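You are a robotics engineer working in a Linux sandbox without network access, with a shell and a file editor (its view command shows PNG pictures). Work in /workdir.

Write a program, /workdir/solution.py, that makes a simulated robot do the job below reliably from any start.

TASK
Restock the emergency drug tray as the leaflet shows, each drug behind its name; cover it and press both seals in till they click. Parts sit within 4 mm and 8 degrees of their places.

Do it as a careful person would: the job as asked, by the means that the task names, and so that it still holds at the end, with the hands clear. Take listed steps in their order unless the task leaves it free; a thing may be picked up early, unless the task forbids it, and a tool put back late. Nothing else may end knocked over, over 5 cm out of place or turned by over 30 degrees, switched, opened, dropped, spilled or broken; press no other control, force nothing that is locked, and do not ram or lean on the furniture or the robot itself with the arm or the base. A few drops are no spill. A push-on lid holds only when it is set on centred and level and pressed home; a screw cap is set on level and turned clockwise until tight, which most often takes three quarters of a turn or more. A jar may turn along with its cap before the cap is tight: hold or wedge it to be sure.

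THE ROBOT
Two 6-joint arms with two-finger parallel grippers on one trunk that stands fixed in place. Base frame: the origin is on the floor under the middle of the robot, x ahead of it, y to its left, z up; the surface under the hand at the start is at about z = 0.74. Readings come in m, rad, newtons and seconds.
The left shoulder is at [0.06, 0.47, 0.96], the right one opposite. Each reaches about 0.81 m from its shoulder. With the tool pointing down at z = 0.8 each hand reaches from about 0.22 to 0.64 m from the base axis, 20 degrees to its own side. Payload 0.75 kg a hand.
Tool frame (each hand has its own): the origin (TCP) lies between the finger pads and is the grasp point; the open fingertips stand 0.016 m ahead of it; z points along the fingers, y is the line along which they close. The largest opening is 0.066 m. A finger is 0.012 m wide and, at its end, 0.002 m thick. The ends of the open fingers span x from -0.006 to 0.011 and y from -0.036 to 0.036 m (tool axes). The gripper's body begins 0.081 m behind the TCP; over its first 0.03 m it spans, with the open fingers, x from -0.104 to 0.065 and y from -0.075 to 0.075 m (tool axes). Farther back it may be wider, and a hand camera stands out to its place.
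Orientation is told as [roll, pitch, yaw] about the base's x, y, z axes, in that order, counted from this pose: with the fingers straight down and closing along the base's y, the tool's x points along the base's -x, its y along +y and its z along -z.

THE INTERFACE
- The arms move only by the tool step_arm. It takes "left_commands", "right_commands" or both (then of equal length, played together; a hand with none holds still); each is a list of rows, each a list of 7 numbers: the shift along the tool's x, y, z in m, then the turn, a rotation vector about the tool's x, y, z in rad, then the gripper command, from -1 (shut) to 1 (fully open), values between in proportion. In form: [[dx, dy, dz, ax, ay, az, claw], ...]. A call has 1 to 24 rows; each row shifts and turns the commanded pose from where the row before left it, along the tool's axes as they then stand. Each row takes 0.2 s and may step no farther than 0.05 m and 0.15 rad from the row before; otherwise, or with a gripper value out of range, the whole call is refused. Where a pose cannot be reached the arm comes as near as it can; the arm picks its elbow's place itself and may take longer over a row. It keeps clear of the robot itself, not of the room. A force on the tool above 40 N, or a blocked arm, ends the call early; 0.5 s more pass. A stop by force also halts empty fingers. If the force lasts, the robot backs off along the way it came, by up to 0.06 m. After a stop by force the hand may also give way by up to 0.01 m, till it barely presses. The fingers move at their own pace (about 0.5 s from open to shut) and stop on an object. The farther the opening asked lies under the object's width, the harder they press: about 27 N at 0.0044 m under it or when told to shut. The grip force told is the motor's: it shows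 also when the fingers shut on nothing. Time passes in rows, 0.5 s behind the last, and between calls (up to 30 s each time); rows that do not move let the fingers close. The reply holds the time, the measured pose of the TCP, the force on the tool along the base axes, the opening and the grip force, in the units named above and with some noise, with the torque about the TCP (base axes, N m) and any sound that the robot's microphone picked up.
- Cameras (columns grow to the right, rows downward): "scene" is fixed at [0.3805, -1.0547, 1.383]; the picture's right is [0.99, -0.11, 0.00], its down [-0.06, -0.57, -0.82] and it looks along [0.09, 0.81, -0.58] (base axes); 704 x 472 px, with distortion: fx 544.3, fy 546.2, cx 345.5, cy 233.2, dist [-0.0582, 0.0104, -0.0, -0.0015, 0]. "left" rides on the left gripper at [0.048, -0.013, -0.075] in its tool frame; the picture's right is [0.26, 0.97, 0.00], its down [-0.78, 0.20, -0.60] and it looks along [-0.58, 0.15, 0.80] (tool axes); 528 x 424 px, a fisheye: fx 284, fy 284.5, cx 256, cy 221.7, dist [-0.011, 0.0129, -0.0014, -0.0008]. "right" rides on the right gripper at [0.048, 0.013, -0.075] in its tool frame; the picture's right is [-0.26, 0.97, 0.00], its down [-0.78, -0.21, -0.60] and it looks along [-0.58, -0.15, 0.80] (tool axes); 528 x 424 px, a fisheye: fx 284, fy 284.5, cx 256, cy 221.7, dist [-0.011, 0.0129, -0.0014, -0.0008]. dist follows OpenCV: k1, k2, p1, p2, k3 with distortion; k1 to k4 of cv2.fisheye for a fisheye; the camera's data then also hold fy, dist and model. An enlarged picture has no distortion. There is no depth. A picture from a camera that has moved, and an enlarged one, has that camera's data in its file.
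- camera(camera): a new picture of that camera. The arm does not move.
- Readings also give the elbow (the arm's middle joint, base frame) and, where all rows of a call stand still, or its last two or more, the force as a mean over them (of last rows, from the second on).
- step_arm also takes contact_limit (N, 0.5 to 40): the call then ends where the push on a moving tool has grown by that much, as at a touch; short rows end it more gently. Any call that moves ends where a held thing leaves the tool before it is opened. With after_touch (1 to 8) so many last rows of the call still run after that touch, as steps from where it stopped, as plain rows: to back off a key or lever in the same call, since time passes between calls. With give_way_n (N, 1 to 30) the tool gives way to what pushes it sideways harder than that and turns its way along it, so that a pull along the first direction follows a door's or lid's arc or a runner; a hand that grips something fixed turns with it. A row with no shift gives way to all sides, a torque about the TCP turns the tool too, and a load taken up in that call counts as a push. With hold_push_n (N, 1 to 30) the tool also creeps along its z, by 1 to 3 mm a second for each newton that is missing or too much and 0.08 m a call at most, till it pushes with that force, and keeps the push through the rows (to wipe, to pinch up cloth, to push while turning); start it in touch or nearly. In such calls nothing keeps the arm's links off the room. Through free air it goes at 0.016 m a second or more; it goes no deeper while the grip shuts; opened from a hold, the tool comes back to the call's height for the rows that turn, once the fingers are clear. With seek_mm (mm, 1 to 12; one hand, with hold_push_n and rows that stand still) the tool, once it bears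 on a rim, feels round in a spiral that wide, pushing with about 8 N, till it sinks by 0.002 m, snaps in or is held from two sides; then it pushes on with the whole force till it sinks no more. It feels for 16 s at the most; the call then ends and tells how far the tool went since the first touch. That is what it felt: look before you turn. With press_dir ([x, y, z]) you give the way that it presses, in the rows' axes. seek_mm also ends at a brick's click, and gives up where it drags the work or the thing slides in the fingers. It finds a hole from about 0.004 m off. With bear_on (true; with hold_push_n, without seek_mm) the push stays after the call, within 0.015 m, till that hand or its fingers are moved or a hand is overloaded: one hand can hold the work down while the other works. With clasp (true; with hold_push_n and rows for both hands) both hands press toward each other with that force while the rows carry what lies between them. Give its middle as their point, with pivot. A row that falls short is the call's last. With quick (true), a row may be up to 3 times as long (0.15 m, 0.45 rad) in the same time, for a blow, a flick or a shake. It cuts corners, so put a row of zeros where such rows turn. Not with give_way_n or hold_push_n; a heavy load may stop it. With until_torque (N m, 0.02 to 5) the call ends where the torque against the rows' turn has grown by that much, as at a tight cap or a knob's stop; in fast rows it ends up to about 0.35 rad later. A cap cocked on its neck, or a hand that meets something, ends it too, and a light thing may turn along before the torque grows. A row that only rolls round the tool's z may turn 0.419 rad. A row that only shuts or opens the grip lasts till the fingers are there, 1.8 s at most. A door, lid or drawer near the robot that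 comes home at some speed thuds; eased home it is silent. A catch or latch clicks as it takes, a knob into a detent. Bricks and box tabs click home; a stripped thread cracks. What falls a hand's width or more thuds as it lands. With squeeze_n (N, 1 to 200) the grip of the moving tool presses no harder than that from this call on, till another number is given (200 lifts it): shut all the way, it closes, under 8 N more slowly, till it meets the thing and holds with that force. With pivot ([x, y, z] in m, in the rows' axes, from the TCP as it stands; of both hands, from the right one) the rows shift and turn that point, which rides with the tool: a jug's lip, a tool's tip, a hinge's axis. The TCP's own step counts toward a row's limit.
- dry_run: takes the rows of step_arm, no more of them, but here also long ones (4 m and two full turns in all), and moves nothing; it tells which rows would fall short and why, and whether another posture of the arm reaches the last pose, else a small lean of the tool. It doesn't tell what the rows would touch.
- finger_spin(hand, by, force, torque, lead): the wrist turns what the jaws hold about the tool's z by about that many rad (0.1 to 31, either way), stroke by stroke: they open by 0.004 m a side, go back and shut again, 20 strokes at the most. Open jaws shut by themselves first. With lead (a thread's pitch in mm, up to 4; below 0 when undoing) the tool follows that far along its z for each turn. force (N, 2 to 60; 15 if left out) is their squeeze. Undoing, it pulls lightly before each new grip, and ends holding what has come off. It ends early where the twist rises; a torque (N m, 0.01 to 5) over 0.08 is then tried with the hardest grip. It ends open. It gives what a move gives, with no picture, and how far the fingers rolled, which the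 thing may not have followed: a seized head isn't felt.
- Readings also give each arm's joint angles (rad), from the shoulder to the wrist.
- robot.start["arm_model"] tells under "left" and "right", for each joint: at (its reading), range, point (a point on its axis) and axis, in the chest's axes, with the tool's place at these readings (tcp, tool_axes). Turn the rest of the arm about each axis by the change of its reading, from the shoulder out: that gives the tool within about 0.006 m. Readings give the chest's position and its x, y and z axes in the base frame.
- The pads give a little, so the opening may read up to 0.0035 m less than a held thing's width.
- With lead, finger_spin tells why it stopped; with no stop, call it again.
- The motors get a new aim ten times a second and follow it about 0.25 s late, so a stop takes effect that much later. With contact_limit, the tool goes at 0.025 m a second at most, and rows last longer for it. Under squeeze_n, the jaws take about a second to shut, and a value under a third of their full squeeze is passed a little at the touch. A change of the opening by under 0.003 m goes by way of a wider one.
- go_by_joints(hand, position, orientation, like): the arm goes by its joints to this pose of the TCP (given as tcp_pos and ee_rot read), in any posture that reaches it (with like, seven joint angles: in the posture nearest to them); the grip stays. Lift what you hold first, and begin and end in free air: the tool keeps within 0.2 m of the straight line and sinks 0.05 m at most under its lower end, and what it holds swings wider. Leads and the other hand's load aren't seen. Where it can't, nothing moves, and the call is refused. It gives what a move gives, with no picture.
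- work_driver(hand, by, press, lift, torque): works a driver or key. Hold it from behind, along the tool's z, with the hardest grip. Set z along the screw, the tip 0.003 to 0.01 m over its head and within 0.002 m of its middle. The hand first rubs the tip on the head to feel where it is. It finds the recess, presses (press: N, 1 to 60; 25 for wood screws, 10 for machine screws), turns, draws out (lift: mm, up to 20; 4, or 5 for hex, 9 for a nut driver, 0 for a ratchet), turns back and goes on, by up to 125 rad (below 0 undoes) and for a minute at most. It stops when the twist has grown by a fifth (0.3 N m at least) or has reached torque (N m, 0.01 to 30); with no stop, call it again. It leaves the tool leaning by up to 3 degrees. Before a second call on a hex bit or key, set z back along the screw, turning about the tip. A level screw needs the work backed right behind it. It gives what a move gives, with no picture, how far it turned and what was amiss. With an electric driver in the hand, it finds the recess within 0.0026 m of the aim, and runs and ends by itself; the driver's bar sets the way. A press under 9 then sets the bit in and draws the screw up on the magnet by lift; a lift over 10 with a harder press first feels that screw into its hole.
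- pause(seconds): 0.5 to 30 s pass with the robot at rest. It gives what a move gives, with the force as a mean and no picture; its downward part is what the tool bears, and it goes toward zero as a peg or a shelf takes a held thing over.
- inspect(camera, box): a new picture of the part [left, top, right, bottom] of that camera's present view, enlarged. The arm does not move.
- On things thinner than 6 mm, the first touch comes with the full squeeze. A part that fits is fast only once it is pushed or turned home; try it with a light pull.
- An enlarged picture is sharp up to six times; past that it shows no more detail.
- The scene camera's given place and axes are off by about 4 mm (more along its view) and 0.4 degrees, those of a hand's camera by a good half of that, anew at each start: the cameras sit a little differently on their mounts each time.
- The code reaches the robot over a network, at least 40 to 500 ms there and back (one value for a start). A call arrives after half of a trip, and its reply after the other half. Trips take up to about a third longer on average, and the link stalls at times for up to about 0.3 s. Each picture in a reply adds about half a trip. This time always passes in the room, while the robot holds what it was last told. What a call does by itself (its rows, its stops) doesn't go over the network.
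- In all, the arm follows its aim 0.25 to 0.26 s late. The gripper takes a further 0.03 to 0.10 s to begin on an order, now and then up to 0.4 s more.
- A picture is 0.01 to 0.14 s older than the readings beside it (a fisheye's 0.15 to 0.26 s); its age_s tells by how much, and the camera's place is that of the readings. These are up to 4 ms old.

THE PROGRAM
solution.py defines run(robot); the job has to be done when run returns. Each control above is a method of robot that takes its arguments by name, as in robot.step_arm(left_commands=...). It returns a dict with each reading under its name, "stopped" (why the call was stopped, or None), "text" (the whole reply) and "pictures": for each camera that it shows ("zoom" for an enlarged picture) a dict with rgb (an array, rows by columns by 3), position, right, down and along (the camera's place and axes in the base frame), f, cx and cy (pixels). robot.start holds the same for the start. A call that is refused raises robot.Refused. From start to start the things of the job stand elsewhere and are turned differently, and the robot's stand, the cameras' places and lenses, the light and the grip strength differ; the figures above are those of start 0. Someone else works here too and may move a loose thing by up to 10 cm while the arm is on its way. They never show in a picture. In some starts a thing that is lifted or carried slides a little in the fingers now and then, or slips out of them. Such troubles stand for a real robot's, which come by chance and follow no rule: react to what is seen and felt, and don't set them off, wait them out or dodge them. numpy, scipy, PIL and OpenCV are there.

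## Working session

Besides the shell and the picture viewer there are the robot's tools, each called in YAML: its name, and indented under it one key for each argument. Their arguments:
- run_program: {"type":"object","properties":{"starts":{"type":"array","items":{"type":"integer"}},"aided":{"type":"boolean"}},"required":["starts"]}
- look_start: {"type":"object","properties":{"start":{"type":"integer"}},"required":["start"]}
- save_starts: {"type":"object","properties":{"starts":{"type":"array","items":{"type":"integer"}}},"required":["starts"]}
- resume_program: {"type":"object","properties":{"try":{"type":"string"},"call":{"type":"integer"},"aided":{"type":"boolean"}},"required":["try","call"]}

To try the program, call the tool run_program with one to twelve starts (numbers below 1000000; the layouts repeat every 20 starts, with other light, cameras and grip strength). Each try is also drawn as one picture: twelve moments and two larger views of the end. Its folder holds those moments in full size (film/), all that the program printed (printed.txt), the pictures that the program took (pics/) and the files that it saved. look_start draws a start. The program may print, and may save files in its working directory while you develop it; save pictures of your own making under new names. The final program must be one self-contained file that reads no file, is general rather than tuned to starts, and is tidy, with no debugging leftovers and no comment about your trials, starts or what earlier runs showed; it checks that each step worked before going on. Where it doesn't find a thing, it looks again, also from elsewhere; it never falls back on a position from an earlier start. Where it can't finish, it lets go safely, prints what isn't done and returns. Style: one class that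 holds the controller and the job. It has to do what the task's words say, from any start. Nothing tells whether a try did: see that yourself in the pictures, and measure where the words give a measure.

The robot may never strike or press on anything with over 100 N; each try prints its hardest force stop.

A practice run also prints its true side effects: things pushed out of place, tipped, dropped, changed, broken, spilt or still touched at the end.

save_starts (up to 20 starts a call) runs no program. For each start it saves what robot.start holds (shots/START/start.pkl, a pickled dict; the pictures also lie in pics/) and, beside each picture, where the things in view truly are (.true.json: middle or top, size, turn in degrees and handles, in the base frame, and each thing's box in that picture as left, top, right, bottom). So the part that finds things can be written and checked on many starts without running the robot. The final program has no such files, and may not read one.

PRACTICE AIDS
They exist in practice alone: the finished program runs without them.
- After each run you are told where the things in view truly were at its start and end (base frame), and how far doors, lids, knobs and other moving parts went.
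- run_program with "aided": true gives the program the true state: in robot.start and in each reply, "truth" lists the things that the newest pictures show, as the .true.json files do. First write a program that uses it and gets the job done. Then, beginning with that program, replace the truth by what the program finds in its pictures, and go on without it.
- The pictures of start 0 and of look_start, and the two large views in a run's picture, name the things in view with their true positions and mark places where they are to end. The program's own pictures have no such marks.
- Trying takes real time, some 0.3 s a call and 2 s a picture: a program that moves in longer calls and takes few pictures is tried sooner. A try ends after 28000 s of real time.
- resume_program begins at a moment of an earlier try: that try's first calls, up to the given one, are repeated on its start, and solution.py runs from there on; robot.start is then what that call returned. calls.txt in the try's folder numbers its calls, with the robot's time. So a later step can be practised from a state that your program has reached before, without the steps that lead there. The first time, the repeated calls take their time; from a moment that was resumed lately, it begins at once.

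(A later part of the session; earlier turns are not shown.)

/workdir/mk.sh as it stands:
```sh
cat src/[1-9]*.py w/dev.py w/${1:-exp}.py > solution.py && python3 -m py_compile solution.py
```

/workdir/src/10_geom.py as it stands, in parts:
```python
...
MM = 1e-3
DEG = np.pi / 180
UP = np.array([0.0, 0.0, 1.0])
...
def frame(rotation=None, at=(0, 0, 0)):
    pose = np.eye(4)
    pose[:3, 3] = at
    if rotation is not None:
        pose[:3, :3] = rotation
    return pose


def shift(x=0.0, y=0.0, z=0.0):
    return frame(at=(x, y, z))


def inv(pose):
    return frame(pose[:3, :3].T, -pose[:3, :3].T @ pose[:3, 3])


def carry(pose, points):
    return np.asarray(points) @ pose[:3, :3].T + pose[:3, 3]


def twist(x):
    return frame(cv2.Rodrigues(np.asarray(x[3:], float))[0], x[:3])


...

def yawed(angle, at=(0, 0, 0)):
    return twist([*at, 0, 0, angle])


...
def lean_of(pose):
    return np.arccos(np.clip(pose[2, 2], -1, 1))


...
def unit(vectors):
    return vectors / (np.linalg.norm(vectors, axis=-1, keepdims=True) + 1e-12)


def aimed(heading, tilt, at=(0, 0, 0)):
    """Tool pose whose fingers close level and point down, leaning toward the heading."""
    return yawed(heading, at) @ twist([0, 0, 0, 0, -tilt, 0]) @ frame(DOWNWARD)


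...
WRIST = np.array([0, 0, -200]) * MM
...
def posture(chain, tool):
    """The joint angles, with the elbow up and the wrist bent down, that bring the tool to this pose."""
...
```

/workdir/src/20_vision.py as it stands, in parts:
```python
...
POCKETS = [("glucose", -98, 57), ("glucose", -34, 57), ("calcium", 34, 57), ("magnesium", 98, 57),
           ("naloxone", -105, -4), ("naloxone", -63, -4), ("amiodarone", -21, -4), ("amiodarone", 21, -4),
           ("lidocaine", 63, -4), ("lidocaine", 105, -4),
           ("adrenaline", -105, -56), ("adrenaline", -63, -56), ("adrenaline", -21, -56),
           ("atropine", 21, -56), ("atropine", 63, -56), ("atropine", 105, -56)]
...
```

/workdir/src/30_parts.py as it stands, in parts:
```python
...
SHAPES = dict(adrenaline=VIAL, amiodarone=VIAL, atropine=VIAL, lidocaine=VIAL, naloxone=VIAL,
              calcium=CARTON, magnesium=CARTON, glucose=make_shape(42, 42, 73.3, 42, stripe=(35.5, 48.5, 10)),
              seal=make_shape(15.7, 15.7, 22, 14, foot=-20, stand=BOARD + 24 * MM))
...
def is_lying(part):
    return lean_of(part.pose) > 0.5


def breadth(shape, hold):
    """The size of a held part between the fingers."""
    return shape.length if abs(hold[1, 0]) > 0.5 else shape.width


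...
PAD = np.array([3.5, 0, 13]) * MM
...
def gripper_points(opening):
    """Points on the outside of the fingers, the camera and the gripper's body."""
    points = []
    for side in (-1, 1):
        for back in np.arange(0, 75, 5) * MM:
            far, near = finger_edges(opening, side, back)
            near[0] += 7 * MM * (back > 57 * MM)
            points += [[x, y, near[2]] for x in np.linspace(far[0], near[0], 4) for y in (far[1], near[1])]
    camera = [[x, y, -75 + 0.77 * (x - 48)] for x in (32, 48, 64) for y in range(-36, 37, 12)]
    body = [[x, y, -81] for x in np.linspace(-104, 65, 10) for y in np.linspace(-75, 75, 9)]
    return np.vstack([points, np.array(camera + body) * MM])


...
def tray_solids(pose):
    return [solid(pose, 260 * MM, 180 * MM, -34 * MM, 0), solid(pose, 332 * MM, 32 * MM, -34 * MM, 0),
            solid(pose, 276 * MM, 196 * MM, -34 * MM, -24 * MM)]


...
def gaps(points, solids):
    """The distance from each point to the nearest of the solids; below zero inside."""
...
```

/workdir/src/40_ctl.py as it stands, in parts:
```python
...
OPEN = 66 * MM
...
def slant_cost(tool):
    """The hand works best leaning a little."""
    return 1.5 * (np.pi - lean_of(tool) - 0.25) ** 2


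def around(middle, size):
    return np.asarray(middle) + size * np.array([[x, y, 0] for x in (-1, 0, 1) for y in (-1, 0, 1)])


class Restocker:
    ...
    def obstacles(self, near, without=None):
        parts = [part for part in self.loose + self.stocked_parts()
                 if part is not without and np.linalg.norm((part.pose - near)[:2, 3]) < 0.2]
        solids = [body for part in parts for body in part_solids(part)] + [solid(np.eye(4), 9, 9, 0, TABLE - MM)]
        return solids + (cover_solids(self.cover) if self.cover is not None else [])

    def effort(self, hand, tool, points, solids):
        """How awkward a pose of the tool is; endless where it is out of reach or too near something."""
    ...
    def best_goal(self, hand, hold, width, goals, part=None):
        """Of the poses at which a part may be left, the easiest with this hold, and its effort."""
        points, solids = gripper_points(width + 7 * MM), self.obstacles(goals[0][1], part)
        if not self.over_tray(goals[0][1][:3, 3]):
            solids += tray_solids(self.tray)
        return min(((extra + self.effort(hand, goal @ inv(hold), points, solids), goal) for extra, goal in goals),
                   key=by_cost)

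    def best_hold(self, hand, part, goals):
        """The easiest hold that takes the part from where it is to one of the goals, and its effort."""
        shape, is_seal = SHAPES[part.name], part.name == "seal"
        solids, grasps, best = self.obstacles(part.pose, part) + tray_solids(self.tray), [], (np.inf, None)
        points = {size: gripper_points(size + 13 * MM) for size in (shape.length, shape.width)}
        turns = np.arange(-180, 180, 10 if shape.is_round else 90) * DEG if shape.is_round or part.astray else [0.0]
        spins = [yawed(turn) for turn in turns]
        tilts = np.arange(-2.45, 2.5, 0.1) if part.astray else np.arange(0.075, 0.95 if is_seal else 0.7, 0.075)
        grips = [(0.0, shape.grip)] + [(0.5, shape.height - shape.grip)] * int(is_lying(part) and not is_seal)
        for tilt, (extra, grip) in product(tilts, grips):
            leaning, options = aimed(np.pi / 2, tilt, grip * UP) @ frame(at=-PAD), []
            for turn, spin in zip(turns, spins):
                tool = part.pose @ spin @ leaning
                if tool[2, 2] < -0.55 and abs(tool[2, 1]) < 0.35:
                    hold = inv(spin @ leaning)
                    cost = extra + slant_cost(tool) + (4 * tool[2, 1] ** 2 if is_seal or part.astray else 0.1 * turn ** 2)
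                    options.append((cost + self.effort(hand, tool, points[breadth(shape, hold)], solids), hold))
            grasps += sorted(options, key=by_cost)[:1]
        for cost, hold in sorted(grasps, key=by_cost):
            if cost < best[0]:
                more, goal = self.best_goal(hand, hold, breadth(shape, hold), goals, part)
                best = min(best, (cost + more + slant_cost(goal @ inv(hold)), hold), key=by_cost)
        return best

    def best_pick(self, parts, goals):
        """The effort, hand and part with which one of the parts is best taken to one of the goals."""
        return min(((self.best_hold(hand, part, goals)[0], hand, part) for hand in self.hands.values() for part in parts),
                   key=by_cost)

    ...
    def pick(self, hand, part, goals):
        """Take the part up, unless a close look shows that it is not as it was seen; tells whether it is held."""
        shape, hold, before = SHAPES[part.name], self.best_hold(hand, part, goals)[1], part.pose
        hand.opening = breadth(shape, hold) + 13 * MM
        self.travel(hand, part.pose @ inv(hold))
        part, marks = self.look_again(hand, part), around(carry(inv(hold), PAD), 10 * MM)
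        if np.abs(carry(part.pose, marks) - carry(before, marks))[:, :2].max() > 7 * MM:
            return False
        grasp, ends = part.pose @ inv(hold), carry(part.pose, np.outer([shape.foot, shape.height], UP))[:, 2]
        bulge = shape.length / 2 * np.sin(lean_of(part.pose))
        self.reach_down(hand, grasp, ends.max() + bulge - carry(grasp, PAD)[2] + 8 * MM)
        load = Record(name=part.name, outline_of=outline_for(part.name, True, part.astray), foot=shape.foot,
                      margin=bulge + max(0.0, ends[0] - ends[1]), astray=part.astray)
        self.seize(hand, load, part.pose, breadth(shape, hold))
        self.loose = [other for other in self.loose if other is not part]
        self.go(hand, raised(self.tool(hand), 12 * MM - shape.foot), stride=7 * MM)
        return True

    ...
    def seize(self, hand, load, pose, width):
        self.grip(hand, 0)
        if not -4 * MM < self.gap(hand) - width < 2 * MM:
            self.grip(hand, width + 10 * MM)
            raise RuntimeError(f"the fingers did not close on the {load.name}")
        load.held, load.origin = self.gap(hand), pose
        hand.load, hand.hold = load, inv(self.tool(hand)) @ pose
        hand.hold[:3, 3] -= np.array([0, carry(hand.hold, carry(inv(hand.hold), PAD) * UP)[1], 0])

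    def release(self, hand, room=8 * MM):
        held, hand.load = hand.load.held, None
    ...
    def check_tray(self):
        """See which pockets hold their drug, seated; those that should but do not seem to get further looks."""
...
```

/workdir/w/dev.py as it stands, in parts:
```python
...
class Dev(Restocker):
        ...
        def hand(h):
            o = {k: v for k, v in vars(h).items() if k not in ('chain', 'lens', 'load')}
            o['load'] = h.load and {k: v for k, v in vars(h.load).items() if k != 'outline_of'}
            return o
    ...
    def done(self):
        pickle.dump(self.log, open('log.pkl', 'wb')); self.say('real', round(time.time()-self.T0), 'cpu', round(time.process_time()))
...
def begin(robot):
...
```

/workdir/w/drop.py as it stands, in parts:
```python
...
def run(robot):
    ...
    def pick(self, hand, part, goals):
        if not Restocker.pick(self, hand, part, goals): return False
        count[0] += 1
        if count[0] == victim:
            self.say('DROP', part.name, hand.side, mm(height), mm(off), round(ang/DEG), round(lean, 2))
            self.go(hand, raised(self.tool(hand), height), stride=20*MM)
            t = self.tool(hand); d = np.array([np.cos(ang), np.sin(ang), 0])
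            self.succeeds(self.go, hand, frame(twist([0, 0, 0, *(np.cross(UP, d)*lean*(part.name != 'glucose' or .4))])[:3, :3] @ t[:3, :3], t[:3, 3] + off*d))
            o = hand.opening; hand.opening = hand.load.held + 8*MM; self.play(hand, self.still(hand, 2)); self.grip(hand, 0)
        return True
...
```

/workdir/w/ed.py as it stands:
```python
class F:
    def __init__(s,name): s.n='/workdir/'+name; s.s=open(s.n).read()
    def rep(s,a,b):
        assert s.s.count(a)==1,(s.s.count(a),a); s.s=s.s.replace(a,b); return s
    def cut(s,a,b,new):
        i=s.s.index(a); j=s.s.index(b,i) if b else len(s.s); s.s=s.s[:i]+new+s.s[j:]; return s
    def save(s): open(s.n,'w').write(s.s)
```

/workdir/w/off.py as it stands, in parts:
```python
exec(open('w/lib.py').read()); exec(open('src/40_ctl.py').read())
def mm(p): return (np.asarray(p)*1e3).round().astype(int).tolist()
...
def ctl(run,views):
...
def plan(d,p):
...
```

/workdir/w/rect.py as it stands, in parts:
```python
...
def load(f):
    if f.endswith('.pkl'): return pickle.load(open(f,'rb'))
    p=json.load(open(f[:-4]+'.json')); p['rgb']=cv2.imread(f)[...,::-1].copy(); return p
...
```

View /workdir/w/a.png

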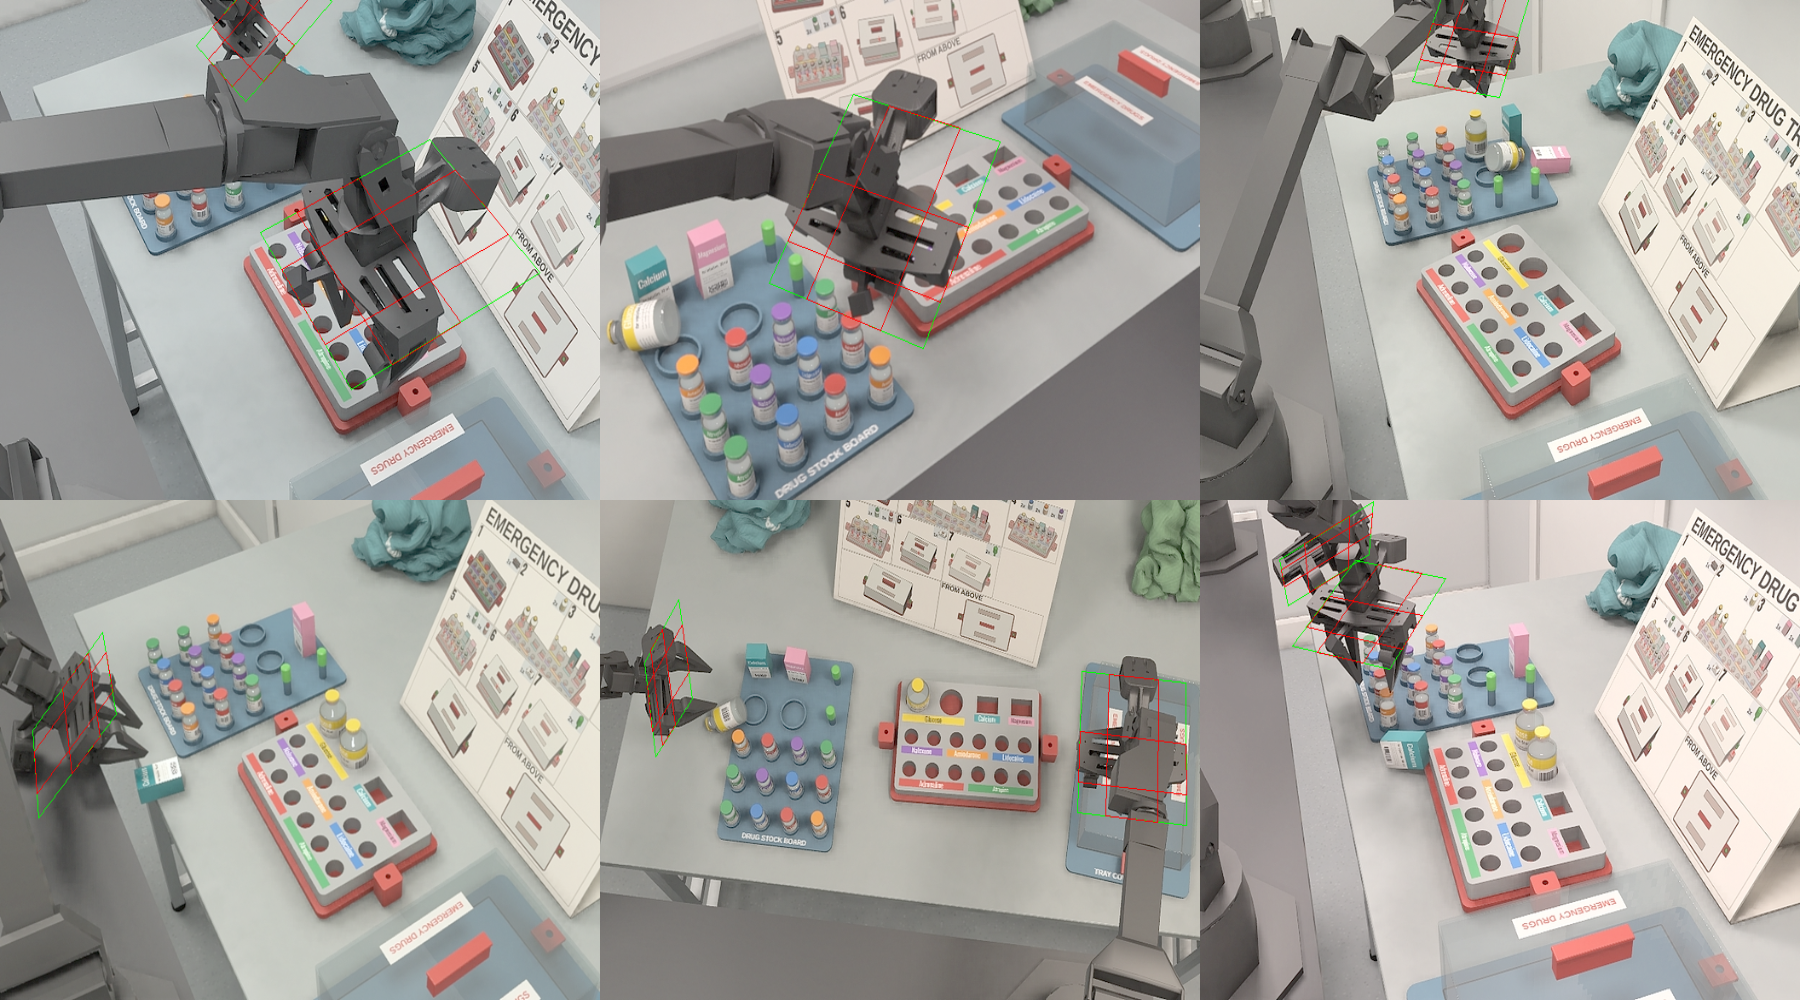

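```bash
cd /workdir; cat > w/e1.py <<'EOF'
exec(open('w/ed.py').read())
f=F('src/30_parts.py')
f.rep('''    body = [[x, y, -81] for x in np.linspace(-104, 65, 10) for y in np.linspace(-75, 75, 9)]
''','''    body = [[x, y, -81] for x in np.linspace(-104, 65, 10) for y in np.linspace(-75, 75, 9) if abs(x) < 50 or abs(y) < 40]
''')
f.save()
EOF
python3 w/e1.py; cat > w/t5.py <<'EOF'
exec(open('w/off.py').read())
def parts_of(v): return [Record(name=n,pose=p,astray=lean_of(p)>.05) for n,p in v.loose]
d,V=ctl('023_start4',[65,7,9,11,12]); v=V[0]; d.tray=v.tray; d.stocked=v.stocked; base=[p for p in parts_of(v) if p.name!='magnesium']
for (x,y),head,spin in (((621,49),2,90),((626,42),-5,90),((630,50),10,90),((635,40),0,90),((625,60),25,90),((625,40),-25,90),((625,45),0,0),((625,130),5,90),((610,30),50,90)):
    pose=yawed(head*DEG,[x*MM,y*MM,.756+.005*(spin==0)])@twist([0,0,0,0,96*DEG,0])@yawed(spin*DEG)@shift(z=-.033)
    p=Record(name='magnesium',pose=pose,astray=True); d.loose=base+[p]
    print(x,y,head,spin,plan(d,p),flush=True)
EOF
timeout 500 python3 w/t5.py
```

```text
621 49 2 90 LAY none ok7 t4.1
626 42 -5 90 LAY none ok8 t6.4
630 50 10 90 LAY none ok6 t5.1
635 40 0 90 LAY none ok8 t5.1
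625 60 25 90 LAY none ok8 t4.6
625 40 -25 90 LAY left c3.87 pick 0.67/-25 goal 0.78/-25 ok7 t3.5
625 45 0 0 LAY none ok9 t4.9
625 130 5 90 LAY left c3.36 pick 0.57/5 goal 0.68/-25 ok7 t5.3
610 30 50 90 LAY none ok9 t4.8
```

```bash
cd /workdir; cat > w/t6.py <<'EOF'
exec(open('w/off.py').read())
def parts_of(v): return [Record(name=n,pose=p,astray=lean_of(p)>.05) for n,p in v.loose]
d,V=ctl('023_start4',[65,7,9,11,12]); v=V[0]; d.tray=v.tray; d.stocked=v.stocked; base=[p for p in parts_of(v) if p.name!='magnesium']
print([(p.name[:4],mm(p.pose[:3,3])) for p in base if p.pose[0,3]>.42]); h=d.left; print(h.chain.points[1])
pose=yawed(2*DEG,[.621,.049,.756])@twist([0,0,0,0,96*DEG,0])@yawed(90*DEG)@shift(z=-.033); p=Record(name='magnesium',pose=pose,astray=True); d.loose=base+[p]
solids=d.obstacles(pose,p)+tray_solids(d.tray); pts=gripper_points(.0376+.013)
for g in (.046,.02,.012):
  for t in np.arange(.6,1.21,.1):
    tool=aimed(2*DEG,t,carry(pose,g*UP))@frame(at=-PAD); arm=carry(tool,WRIST)-h.chain.points[1]; G=gaps(carry(tool,pts),solids)
    print(g,round(t,1),'reach',np.linalg.norm(arm).round(3),np.linalg.norm(arm+(d.ceiling+.03-tool[2,3])*UP).round(3),posture(h.chain,tool),mm(G.min()),mm(pts[G.argmin()]),round(d.effort(h,tool,pts,solids),2))
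EOF
timeout 500 python3 w/t6.py
```

```text
[('nalo', [434, 28, 746]), ('amio', [435, 135, 744]), ('adre', [434, 81, 745]), ('atro', [434, -26, 745]), ('seal', [569, -26, 768]), ('seal', [501, -25, 768])]
[0.06 0.47 0.96]
0.046 0.6 reach 0.624 0.628 [ 0.75  1.42  0.2  -0.46  1.12  0.9 ] 10 [9, -25, 16] inf
0.046 0.7 reach 0.613 0.615 [ 0.77  1.44  0.2  -0.56  1.05  0.97] 10 [30, -56, -54] inf
0.046 0.8 reach 0.603 0.603 [ 0.79  1.38  0.38 -0.72  0.92  1.13] 9 [30, -56, -54] inf
0.046 0.9 reach 0.595 0.592 [ 0.81  1.31  0.57 -0.93  0.82  1.35] 9 [30, -56, -54] inf
0.046 1.0 reach 0.589 0.583 [ 0.82  1.29  0.66 -1.14  0.78  1.55] 6 [64, -36, -63] inf
0.046 1.1 reach 0.585 0.576 [ 0.84  1.3   0.72 -1.34  0.78  1.74] -4 [64, -36, -63] inf
0.046 1.2 reach 0.584 0.57 [ 0.85  1.32  0.74 -1.51  0.81  1.9 ] -13 [64, -36, -63] inf
0.02 0.6 reach 0.606 0.611 [ 0.78  1.42  0.2  -0.47  1.14  0.93] 13 [9, -25, 16] inf
0.02 0.7 reach 0.595 0.598 [ 0.8   1.25  0.57 -0.65  0.92  1.13] 13 [9, -25, 16] inf
0.02 0.8 reach 0.586 0.586 [ 0.82  1.21  0.71 -0.83  0.82  1.32] 6 [46, -75, -81] inf
0.02 0.9 reach 0.578 0.575 [ 0.84  1.19  0.8  -1.03  0.78  1.51] 3 [46, -75, -81] inf
0.02 1.0 reach 0.573 0.567 [ 0.86  1.19  0.86 -1.23  0.77  1.7 ] 2 [46, -75, -81] inf
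0.02 1.1 reach 0.569 0.559 [ 0.87  1.21  0.9  -1.42  0.79  1.88] -1 [64, -36, -63] inf
0.02 1.2 reach 0.567 0.554 [ 0.88  1.24  0.91 -1.58  0.83  2.03] -11 [64, -36, -63] inf
0.012 0.6 reach 0.601 0.605 [ 0.79  1.29  0.45 -0.51  1.03  1.01] 14 [9, -25, 16] inf
0.012 0.7 reach 0.59 0.592 [ 0.81  1.21  0.65 -0.67  0.89  1.18] 13 [46, -75, -81] inf
0.012 0.8 reach 0.581 0.581 [ 0.83  1.18  0.77 -0.86  0.81  1.36] 3 [46, -75, -81] inf
0.012 0.9 reach 0.573 0.57 [ 0.85  1.17  0.86 -1.05  0.77  1.55] -2 [46, -75, -81] inf
0.012 1.0 reach 0.568 0.562 [ 0.87  1.17  0.91 -1.25  0.77  1.74] -3 [46, -75, -81] inf
0.012 1.1 reach 0.564 0.555 [ 0.88  1.19  0.94 -1.44  0.8   1.91] -3 [46, -75, -81] inf
0.012 1.2 reach 0.562 0.549 [ 0.9   1.22  0.96 -1.59  0.84  2.06] -10 [64, -36, -63] inf
```

```bash
cd /workdir; python3 -c "
import pickle,numpy as np
s=pickle.load(open('runs/023_start4/start.pkl','rb')); print(np.array(s['arm_model']['left']['range']))"; grep -h "joint 2" runs/*/out.txt | head -3 | cut -c1-300; python3 - <<'EOF'
import pickle,glob,numpy as np
m=[]
for r in glob.glob('/workdir/runs/01[89]*/log.pkl')+glob.glob('/workdir/runs/023*/log.pkl'):
    for l in pickle.load(open(r,'rb')):
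        for s in('left','right'): m.append((l[s]['q'][1],r[14:25],l['call'],s))
print(sorted(m)[-5:])
EOF
```

```text
[[-3.05433  3.05433]
 [-1.81514  1.22173]
 [ 0.       0.     ]
 [ 0.03491  3.10669]
 [-3.05433  3.05433]
 [-1.8326   2.19911]
 [-3.05433  3.05433]]
[(np.float64(1.1487296488497152), '018_start35', 491, 'right'), (np.float64(1.149049441597774), '018_start38', 227, 'right'), (np.float64(1.1506726299169143), '018_start38', 228, 'right'), (np.float64(1.169245175679535), '019_start47', 465, 'right'), (np.float64(1.1751140446038728), '019_start47', 466, 'right')]
```

```bash
cd /workdir; cat w/res.py; cat > w/e1.py <<'EOF'
exec(open('w/ed.py').read())
f=F('src/40_ctl.py')
f.cut('    def best_hold(','    def best_pick(','''    def grasps(self, hand, part, grip, skew):
        """For each tilt of the hand, the easiest grasp at this height of the part: its effort, and how the part sits
        between the fingers before and after they shut. They come askew by the given angle and turn the part."""
        shape, is_seal = SHAPES[part.name], part.name == "seal"
        solids, grasps = self.obstacles(part.pose, part) + tray_solids(self.tray), []
        points = {size: gripper_points(opening_for(size, skew)) for size in (shape.length, shape.width)}
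        turns = np.arange(-180, 180, 10 if shape.is_round else 90) * DEG if shape.is_round or part.astray else [0.0]
        spins = [yawed(turn) for turn in turns]
        squared = part.pose @ pivoted(skew * part.pose[2, :3], grip * UP)
        for tilt in np.arange(-2.45, 2.5, 0.1) if part.astray else np.arange(0.075, 0.95 if is_seal else 0.7, 0.075):
            leaning, options = aimed(np.pi / 2, tilt, grip * UP) @ frame(at=-PAD), []
            for turn, spin in zip(turns, spins):
                tool = squared @ spin @ leaning
                if tool[2, 2] < -0.55 and abs(tool[2, 1]) < 0.35:
                    hold = inv(tool) @ squared
                    cost = slant_cost(tool) + (4 * tool[2, 1] ** 2 if is_seal or part.astray else 0.1 * turn ** 2)
                    cost += self.effort(hand, tool, points[breadth(shape, hold)], solids)
                    options.append((cost, inv(tool) @ part.pose, hold))
            grasps += sorted(options, key=by_cost)[:1]
        return sorted(grasps, key=by_cost)

    def best_hold(self, hand, part, goals):
        """The easiest hold that takes the part from where it is to one of the goals, and its effort.

        A fallen drug that cannot be grasped the usual way is grasped near its foot, and askew if need be.
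        """
        shape, best = SHAPES[part.name], (np.inf, None)
        ways = [(0.0, shape.grip, 0.0)]
        if is_lying(part) and part.name != "seal":
            ways += [(1 + 5 * abs(skew), shape.height - shape.grip, skew) for skew in (0, -0.2, 0.2, -0.4, 0.4)]
        for extra, grip, skew in ways:
            for cost, first_hold, hold in self.grasps(hand, part, grip, skew) if extra < best[0] else ():
                if extra + cost < best[0]:
                    more, goal = self.best_goal(hand, hold, breadth(shape, hold), goals, part)
                    best = min(best, (extra + cost + more + slant_cost(goal @ inv(hold)), first_hold), key=by_cost)
        return best

''')
f.rep("hand.opening = breadth(shape, hold) + 13 * MM","hand.opening = opening_for(breadth(shape, hold), hold[1, 2])")
f.rep('''        hand.load, hand.hold = load, inv(self.tool(hand)) @ pose
''','''        hand.load, hand.hold = load, inv(self.tool(hand)) @ pose
        if load.astray:
            hand.hold = pivoted(np.arcsin(hand.hold[1, 2]) * unit(np.cross([0, 1, 0], hand.hold[:3, 2])), PAD) @ hand.hold
''')
f.rep('''def around(middle, size):''','''def opening_for(width, skew):
    return min(width + (13 + 35 * abs(skew)) * MM, OPEN)


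def around(middle, size):''')
f.save()
f=F('src/10_geom.py')
f.rep('''def yawed(angle''','''def pivoted(turn, point):
    return twist([*point, *turn]) @ frame(at=-point)


def yawed(angle''')
f.save()
EOF
python3 w/e1.py; timeout 550 python3 w/t5.py; grep -n "TROUBLE" runs/023_start4/out.txt
```

```text
# usage: python3 w/res.py RUN CALL SCRIPT : solution.py that resumes with the controller's state of that call
import sys,pickle,base64,glob,zlib
run,call,script=sys.argv[1],int(sys.argv[2]),sys.argv[3]
log=pickle.load(open(f'runs/{run}/log.pkl','rb'))
st=[l for l in log if l['call']<=call and 'snap' in l][-1]
print('state of call',st['call'])
blob=base64.b64encode(zlib.compress(pickle.dumps(dict(snap=st['snap'],start=pickle.load(open(f'runs/{run}/start.pkl','rb')))))).decode()
open('solution.py','w').write(''.join(open(f).read() for f in sorted(glob.glob('src/[1-9]*.py')))+open('w/dev.py').read()+f'\nBLOB="{blob}"\n'+open(f'w/{script}.py').read())
621 49 2 90 LAY left c5.55 pick 0.67/-9 goal 0.78/-39 ok11 t12.2
626 42 -5 90 LAY left c5.50 pick 0.67/-16 goal 0.78/-16 ok10 t11.5
630 50 10 90 LAY left c6.58 pick 0.67/-13 goal 0.77/-43 ok10 t13.4
635 40 0 90 LAY left c6.55 pick 0.67/-23 goal 0.77/-23 ok11 t13.8
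625 60 25 90 LAY none ok10 t12.5
625 40 -25 90 LAY left c4.37 pick 0.67/-25 goal 0.78/-25 ok10 t19.7
625 45 0 0 LAY left c4.97 pick 0.67/-11 goal 0.78/-11 ok12 t17.1
625 130 5 90 LAY left c3.36 pick 0.57/5 goal 0.68/-25 ok10 t20.6
610 30 50 90 LAY none ok11 t16.8
18:[ 37 t80 v12] TROUBLE the glucose slipped out of the fingers | succeeds work fill_tray stock fetch grip play
46:[127 t296 v34] TROUBLE the glucose is no longer where it was | succeeds work fill_tray stock fetch move_on pick
84:[234 t536 v58] TROUBLE no hand can take the magnesium to its place | succeeds work fill_tray stock fetch
88:[250 t570 v65] TROUBLE the magnesium is no longer where it was | succeeds work fill_tray stock fetch move_on pick
92:[267 t605 v72] TROUBLE the magnesium is no longer where it was | succeeds work fill_tray stock fetch move_on pick
97:[300 t681 v86] TROUBLE no hand can take the magnesium to its place | succeeds work fill_tray stock fetch
```

```bash
cd /workdir; cat > w/cont.py <<'EOF'
class Stop(Exception): pass
def run(robot):
    def stock(self, pocket):
        if POCKETS.index(pocket) >= 4 and not any(p.astray for p in self.loose): self.check_tray(); raise Stop
        Restocker.stock(self, pocket)
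    Dev.stock = stock
    d = begin(robot)
    try: d.run()
    except Stop: print('stopped with', len(d.stocked), 'stocked')
    except Exception: traceback.print_exc(file=d.out)
    finally: d.done()
EOF
python3 w/res.py 023_start4 232 cont; sed -n 228,236p runs/023_start4/calls.txt | cut -c1-100
```

```text
state of call 232
228 525.3 s step_arm
229 527.4 s step_arm
230 529.5 s step_arm
231 530.8 s step_arm
232 532.3 s step_arm
233 533.9 s step_arm
234 535.6 s step_arm
235 540.0 s inspect
236 542.8 s step_arm
```

resume_program:
  try: "023_start4"
  call: 232
  aided: true

```text
start 4: the program ran to its end; ended at 688 s after 80 calls; force stops 0; side effects: none; picture: runs/024_start4/film.png
truly, at the start (base frame, m): emergency drug tray middle [0.479, -0.244, 0.757], turned -88.0 degrees; adrenaline vial middle [0.383, -0.026, 0.772], turned -115.0 degrees; adrenaline vial middle [0.328, 0.028, 0.772], turned -78.0 degrees; adrenaline vial middle [0.438, 0.082, 0.772], turned -91.0 degrees; atropine vial middle [0.383, 0.136, 0.772], turned -104.0 degrees; atropine vial middle [0.438, -0.026, 0.772], turned -67.0 degrees; atropine vial middle [0.328, 0.136, 0.772], turned -80.0 degrees; naloxone vial middle [0.383, 0.082, 0.772], turned -93.0 degrees; naloxone vial middle [0.438, 0.028, 0.772], turned -106.0 degrees; amiodarone vial middle [0.328, -0.026, 0.772], turned -69.0 degrees; amiodarone vial middle [0.438, 0.136, 0.772], turned -82.0 degrees; lidocaine vial middle [0.328, 0.082, 0.772], turned -95.0 degrees; lidocaine vial middle [0.383, 0.028, 0.772], turned -108.0 degrees; glucose vial middle [0.503, 0.127, 0.782], turned -98.0 degrees; calcium carton middle [0.573, 0.125, 0.779], turned -85.0 degrees; glucose vial middle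 [0.503, 0.052, 0.782], turned -78.0 degrees
truly, at the end (base frame, m): emergency drug tray middle [0.479, -0.244, 0.757], turned -88.0 degrees; adrenaline vial middle [0.382, -0.026, 0.772], turned -115.0 degrees; adrenaline vial middle [0.327, 0.028, 0.772], turned -78.0 degrees; adrenaline vial middle [0.437, 0.082, 0.772], turned -91.0 degrees; atropine vial middle [0.381, 0.136, 0.772], turned -104.0 degrees; atropine vial middle [0.437, -0.026, 0.772], turned -67.0 degrees; atropine vial middle [0.326, 0.136, 0.772], turned -80.0 degrees; naloxone vial middle [0.382, 0.082, 0.772], turned -93.0 degrees; naloxone vial middle [0.437, 0.028, 0.772], turned -106.0 degrees; amiodarone vial middle [0.327, -0.026, 0.772], turned -69.0 degrees; amiodarone vial middle [0.436, 0.136, 0.772], turned -82.0 degrees; lidocaine vial middle [0.327, 0.082, 0.772], turned -95.0 degrees; lidocaine vial middle [0.382, 0.028, 0.772], turned -108.0 degrees; glucose vial middle [0.531, -0.144, 0.79], turned -100.0 degrees; calcium carton middle [0.536, -0.275, 0.787], turned -88.0 degrees; glucose vial middle [0.534, -0.208, 0.79], turned -142.0 degrees
stopped with 4 stocked
```

```bash
cd /workdir; cut -c1-200 runs/024_start4/out.txt
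```

```text
[240 t544 v60]   load 1 112 0.87 [-0.1 -1.4 -0.3] [-0.2  0.2 -0.5]
[245 t553 v61] check 2 views 1
[245 t553 v61]   sits gl97/0.68/1.3 gl104/0.73/1.5 - - - - am13/0.13/5.6! - - - ad26/0.26/2.4! - ad26/0.25/2.6! - - -
[248 t559 v62] survey calc[303, -82, 744] magn[573, 48, 745] nalo[380, 82, 741] nalo[435, 27, 743] amio[435, 136, 744] amio[323, -25, 744] lido[325, 82, 739] lido[379, 28, 743] adre[324, 29, 744] adre
[255 t577 v63]   home [1.5 1.3 1.2] [-1.5 -0.6  0.6] [-0.1  0.6  0.2]
[256 t579 v63]   glide [-1.   0.6  1.7] F [1.7, 1.0, 2.7]
[257 t581 v63] seize right calcium [302.  -84.9 741. ] tilt 0.22 head 0.02 gap 37.0 moved [ 0.4 -0.2 -0.2]
[261 t587 v64]   load 1 131 0.94 [-0.5  0.5 -0.4] [0.2 0.4 0.4]
[261 t587 v64]   tray 349 1.0 [0.4 0.1 0. ] [0.1 0.  0.1]
[263 t591 v65]   load 1 132 0.95 [0.1 0.1 0.1] [ 0.2 -0.1  0.1]
[263 t591 v65]   tray 214 1.0 [-0.5 -0.1  0.1] [-0.  -0.1 -0. ]
[265 t596 v65]   home [-3.1  3.3 -2.6] [0.3 0.6 0.3]
[266 t597 v65]   glide [-0.   0.5  0.7] F [1.2, 0.3, 2.6]
[266 t597 v65] inserted calcium head 0.02
[267 t598 v65]   glide [0.4 0.6 1. ] F [0.9, -0.2, 3.1]
[279 t623 v67]   home [-0.9 -3.   1.3] [ 1.6 -1.1  1.9] [ 0.6 -1.6 -0.5] [-1.3  1.  -2.4]
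[280 t625 v67]   glide [-0.9  1.1 -2.6] F [-6.5, 6.1, 2.3]
[281 t627 v67] seize left magnesium [572.9  47.4 746.5] tilt 0.67 head 0.16 gap 36.7 moved [ 1.2 -0.1 -0.9]
[286 t636 v68]   load 1 140 0.96 [0.1 3.3 0.1] [ 1.  -0.2 -0.2]
[295 t657 v69]   home [1.  0.8 1.2] [-0.2 -0.6  0.6]
[296 t659 v69]   glide [-1.5 -0.5  1.9] F [1.4, 1.2, 3.3]
[297 t660 v69] seize right magnesium [302.  -90.6 741.2] tilt 0.23 head 0.01 gap 37.2 moved [-0.1 -0.3 -1.2]
[301 t668 v70]   load 1 139 0.95 [-0.1  0.2 -0.6] [-0.  -0.   0.2]
[301 t668 v70]   tray 179 1.0 [ 0.9  0.2 -0.2] [ 0.4 -0.2  0. ]
[303 t671 v71]   load 1 137 0.94 [-0.   0.1  0.1] [ 0.2 -0.1 -0.1]
[303 t671 v71]   tray 113 0.91 [-0.3  0.1 -0.2] [-0.1 -0.  -0.1]
[306 t678 v71]   home [-2.5  2.9 -2.6] [0.6 1.3 0.5] [-0.4 -0.1 -0.1]
[307 t680 v71]   glide [-0.2  0.7 -0.4] F [0.7, -0.8, 3.0]
[307 t680 v71] inserted magnesium head 0.02
[308 t681 v71]   glide [0.6 0.8 1. ] F [-2.1, -2.2, 5.6]
[312 t687 v72] check 4 views 1
[312 t687 v72]   sits gl97/0.68/1.3 gl113/0.80/1.3 ca66/0.96/1.2 ma44/0.64/2.9 - - am13/0.13/5.4! - - - ad26/0.26/2.4! - ad26/0.25/2.5! - - -
[312 t687 v72] real 730 cpu 10
```

```bash
cd /workdir; python3 - <<'EOF'
exec(open('w/ed.py').read())
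f=F('w/drop.py')
f.rep("if count[0] == victim:","if count[0] == victim and not any(p.astray for p in self.loose):")
f.save()
EOF
sh mk.sh drop
```

```text
(no output)
```

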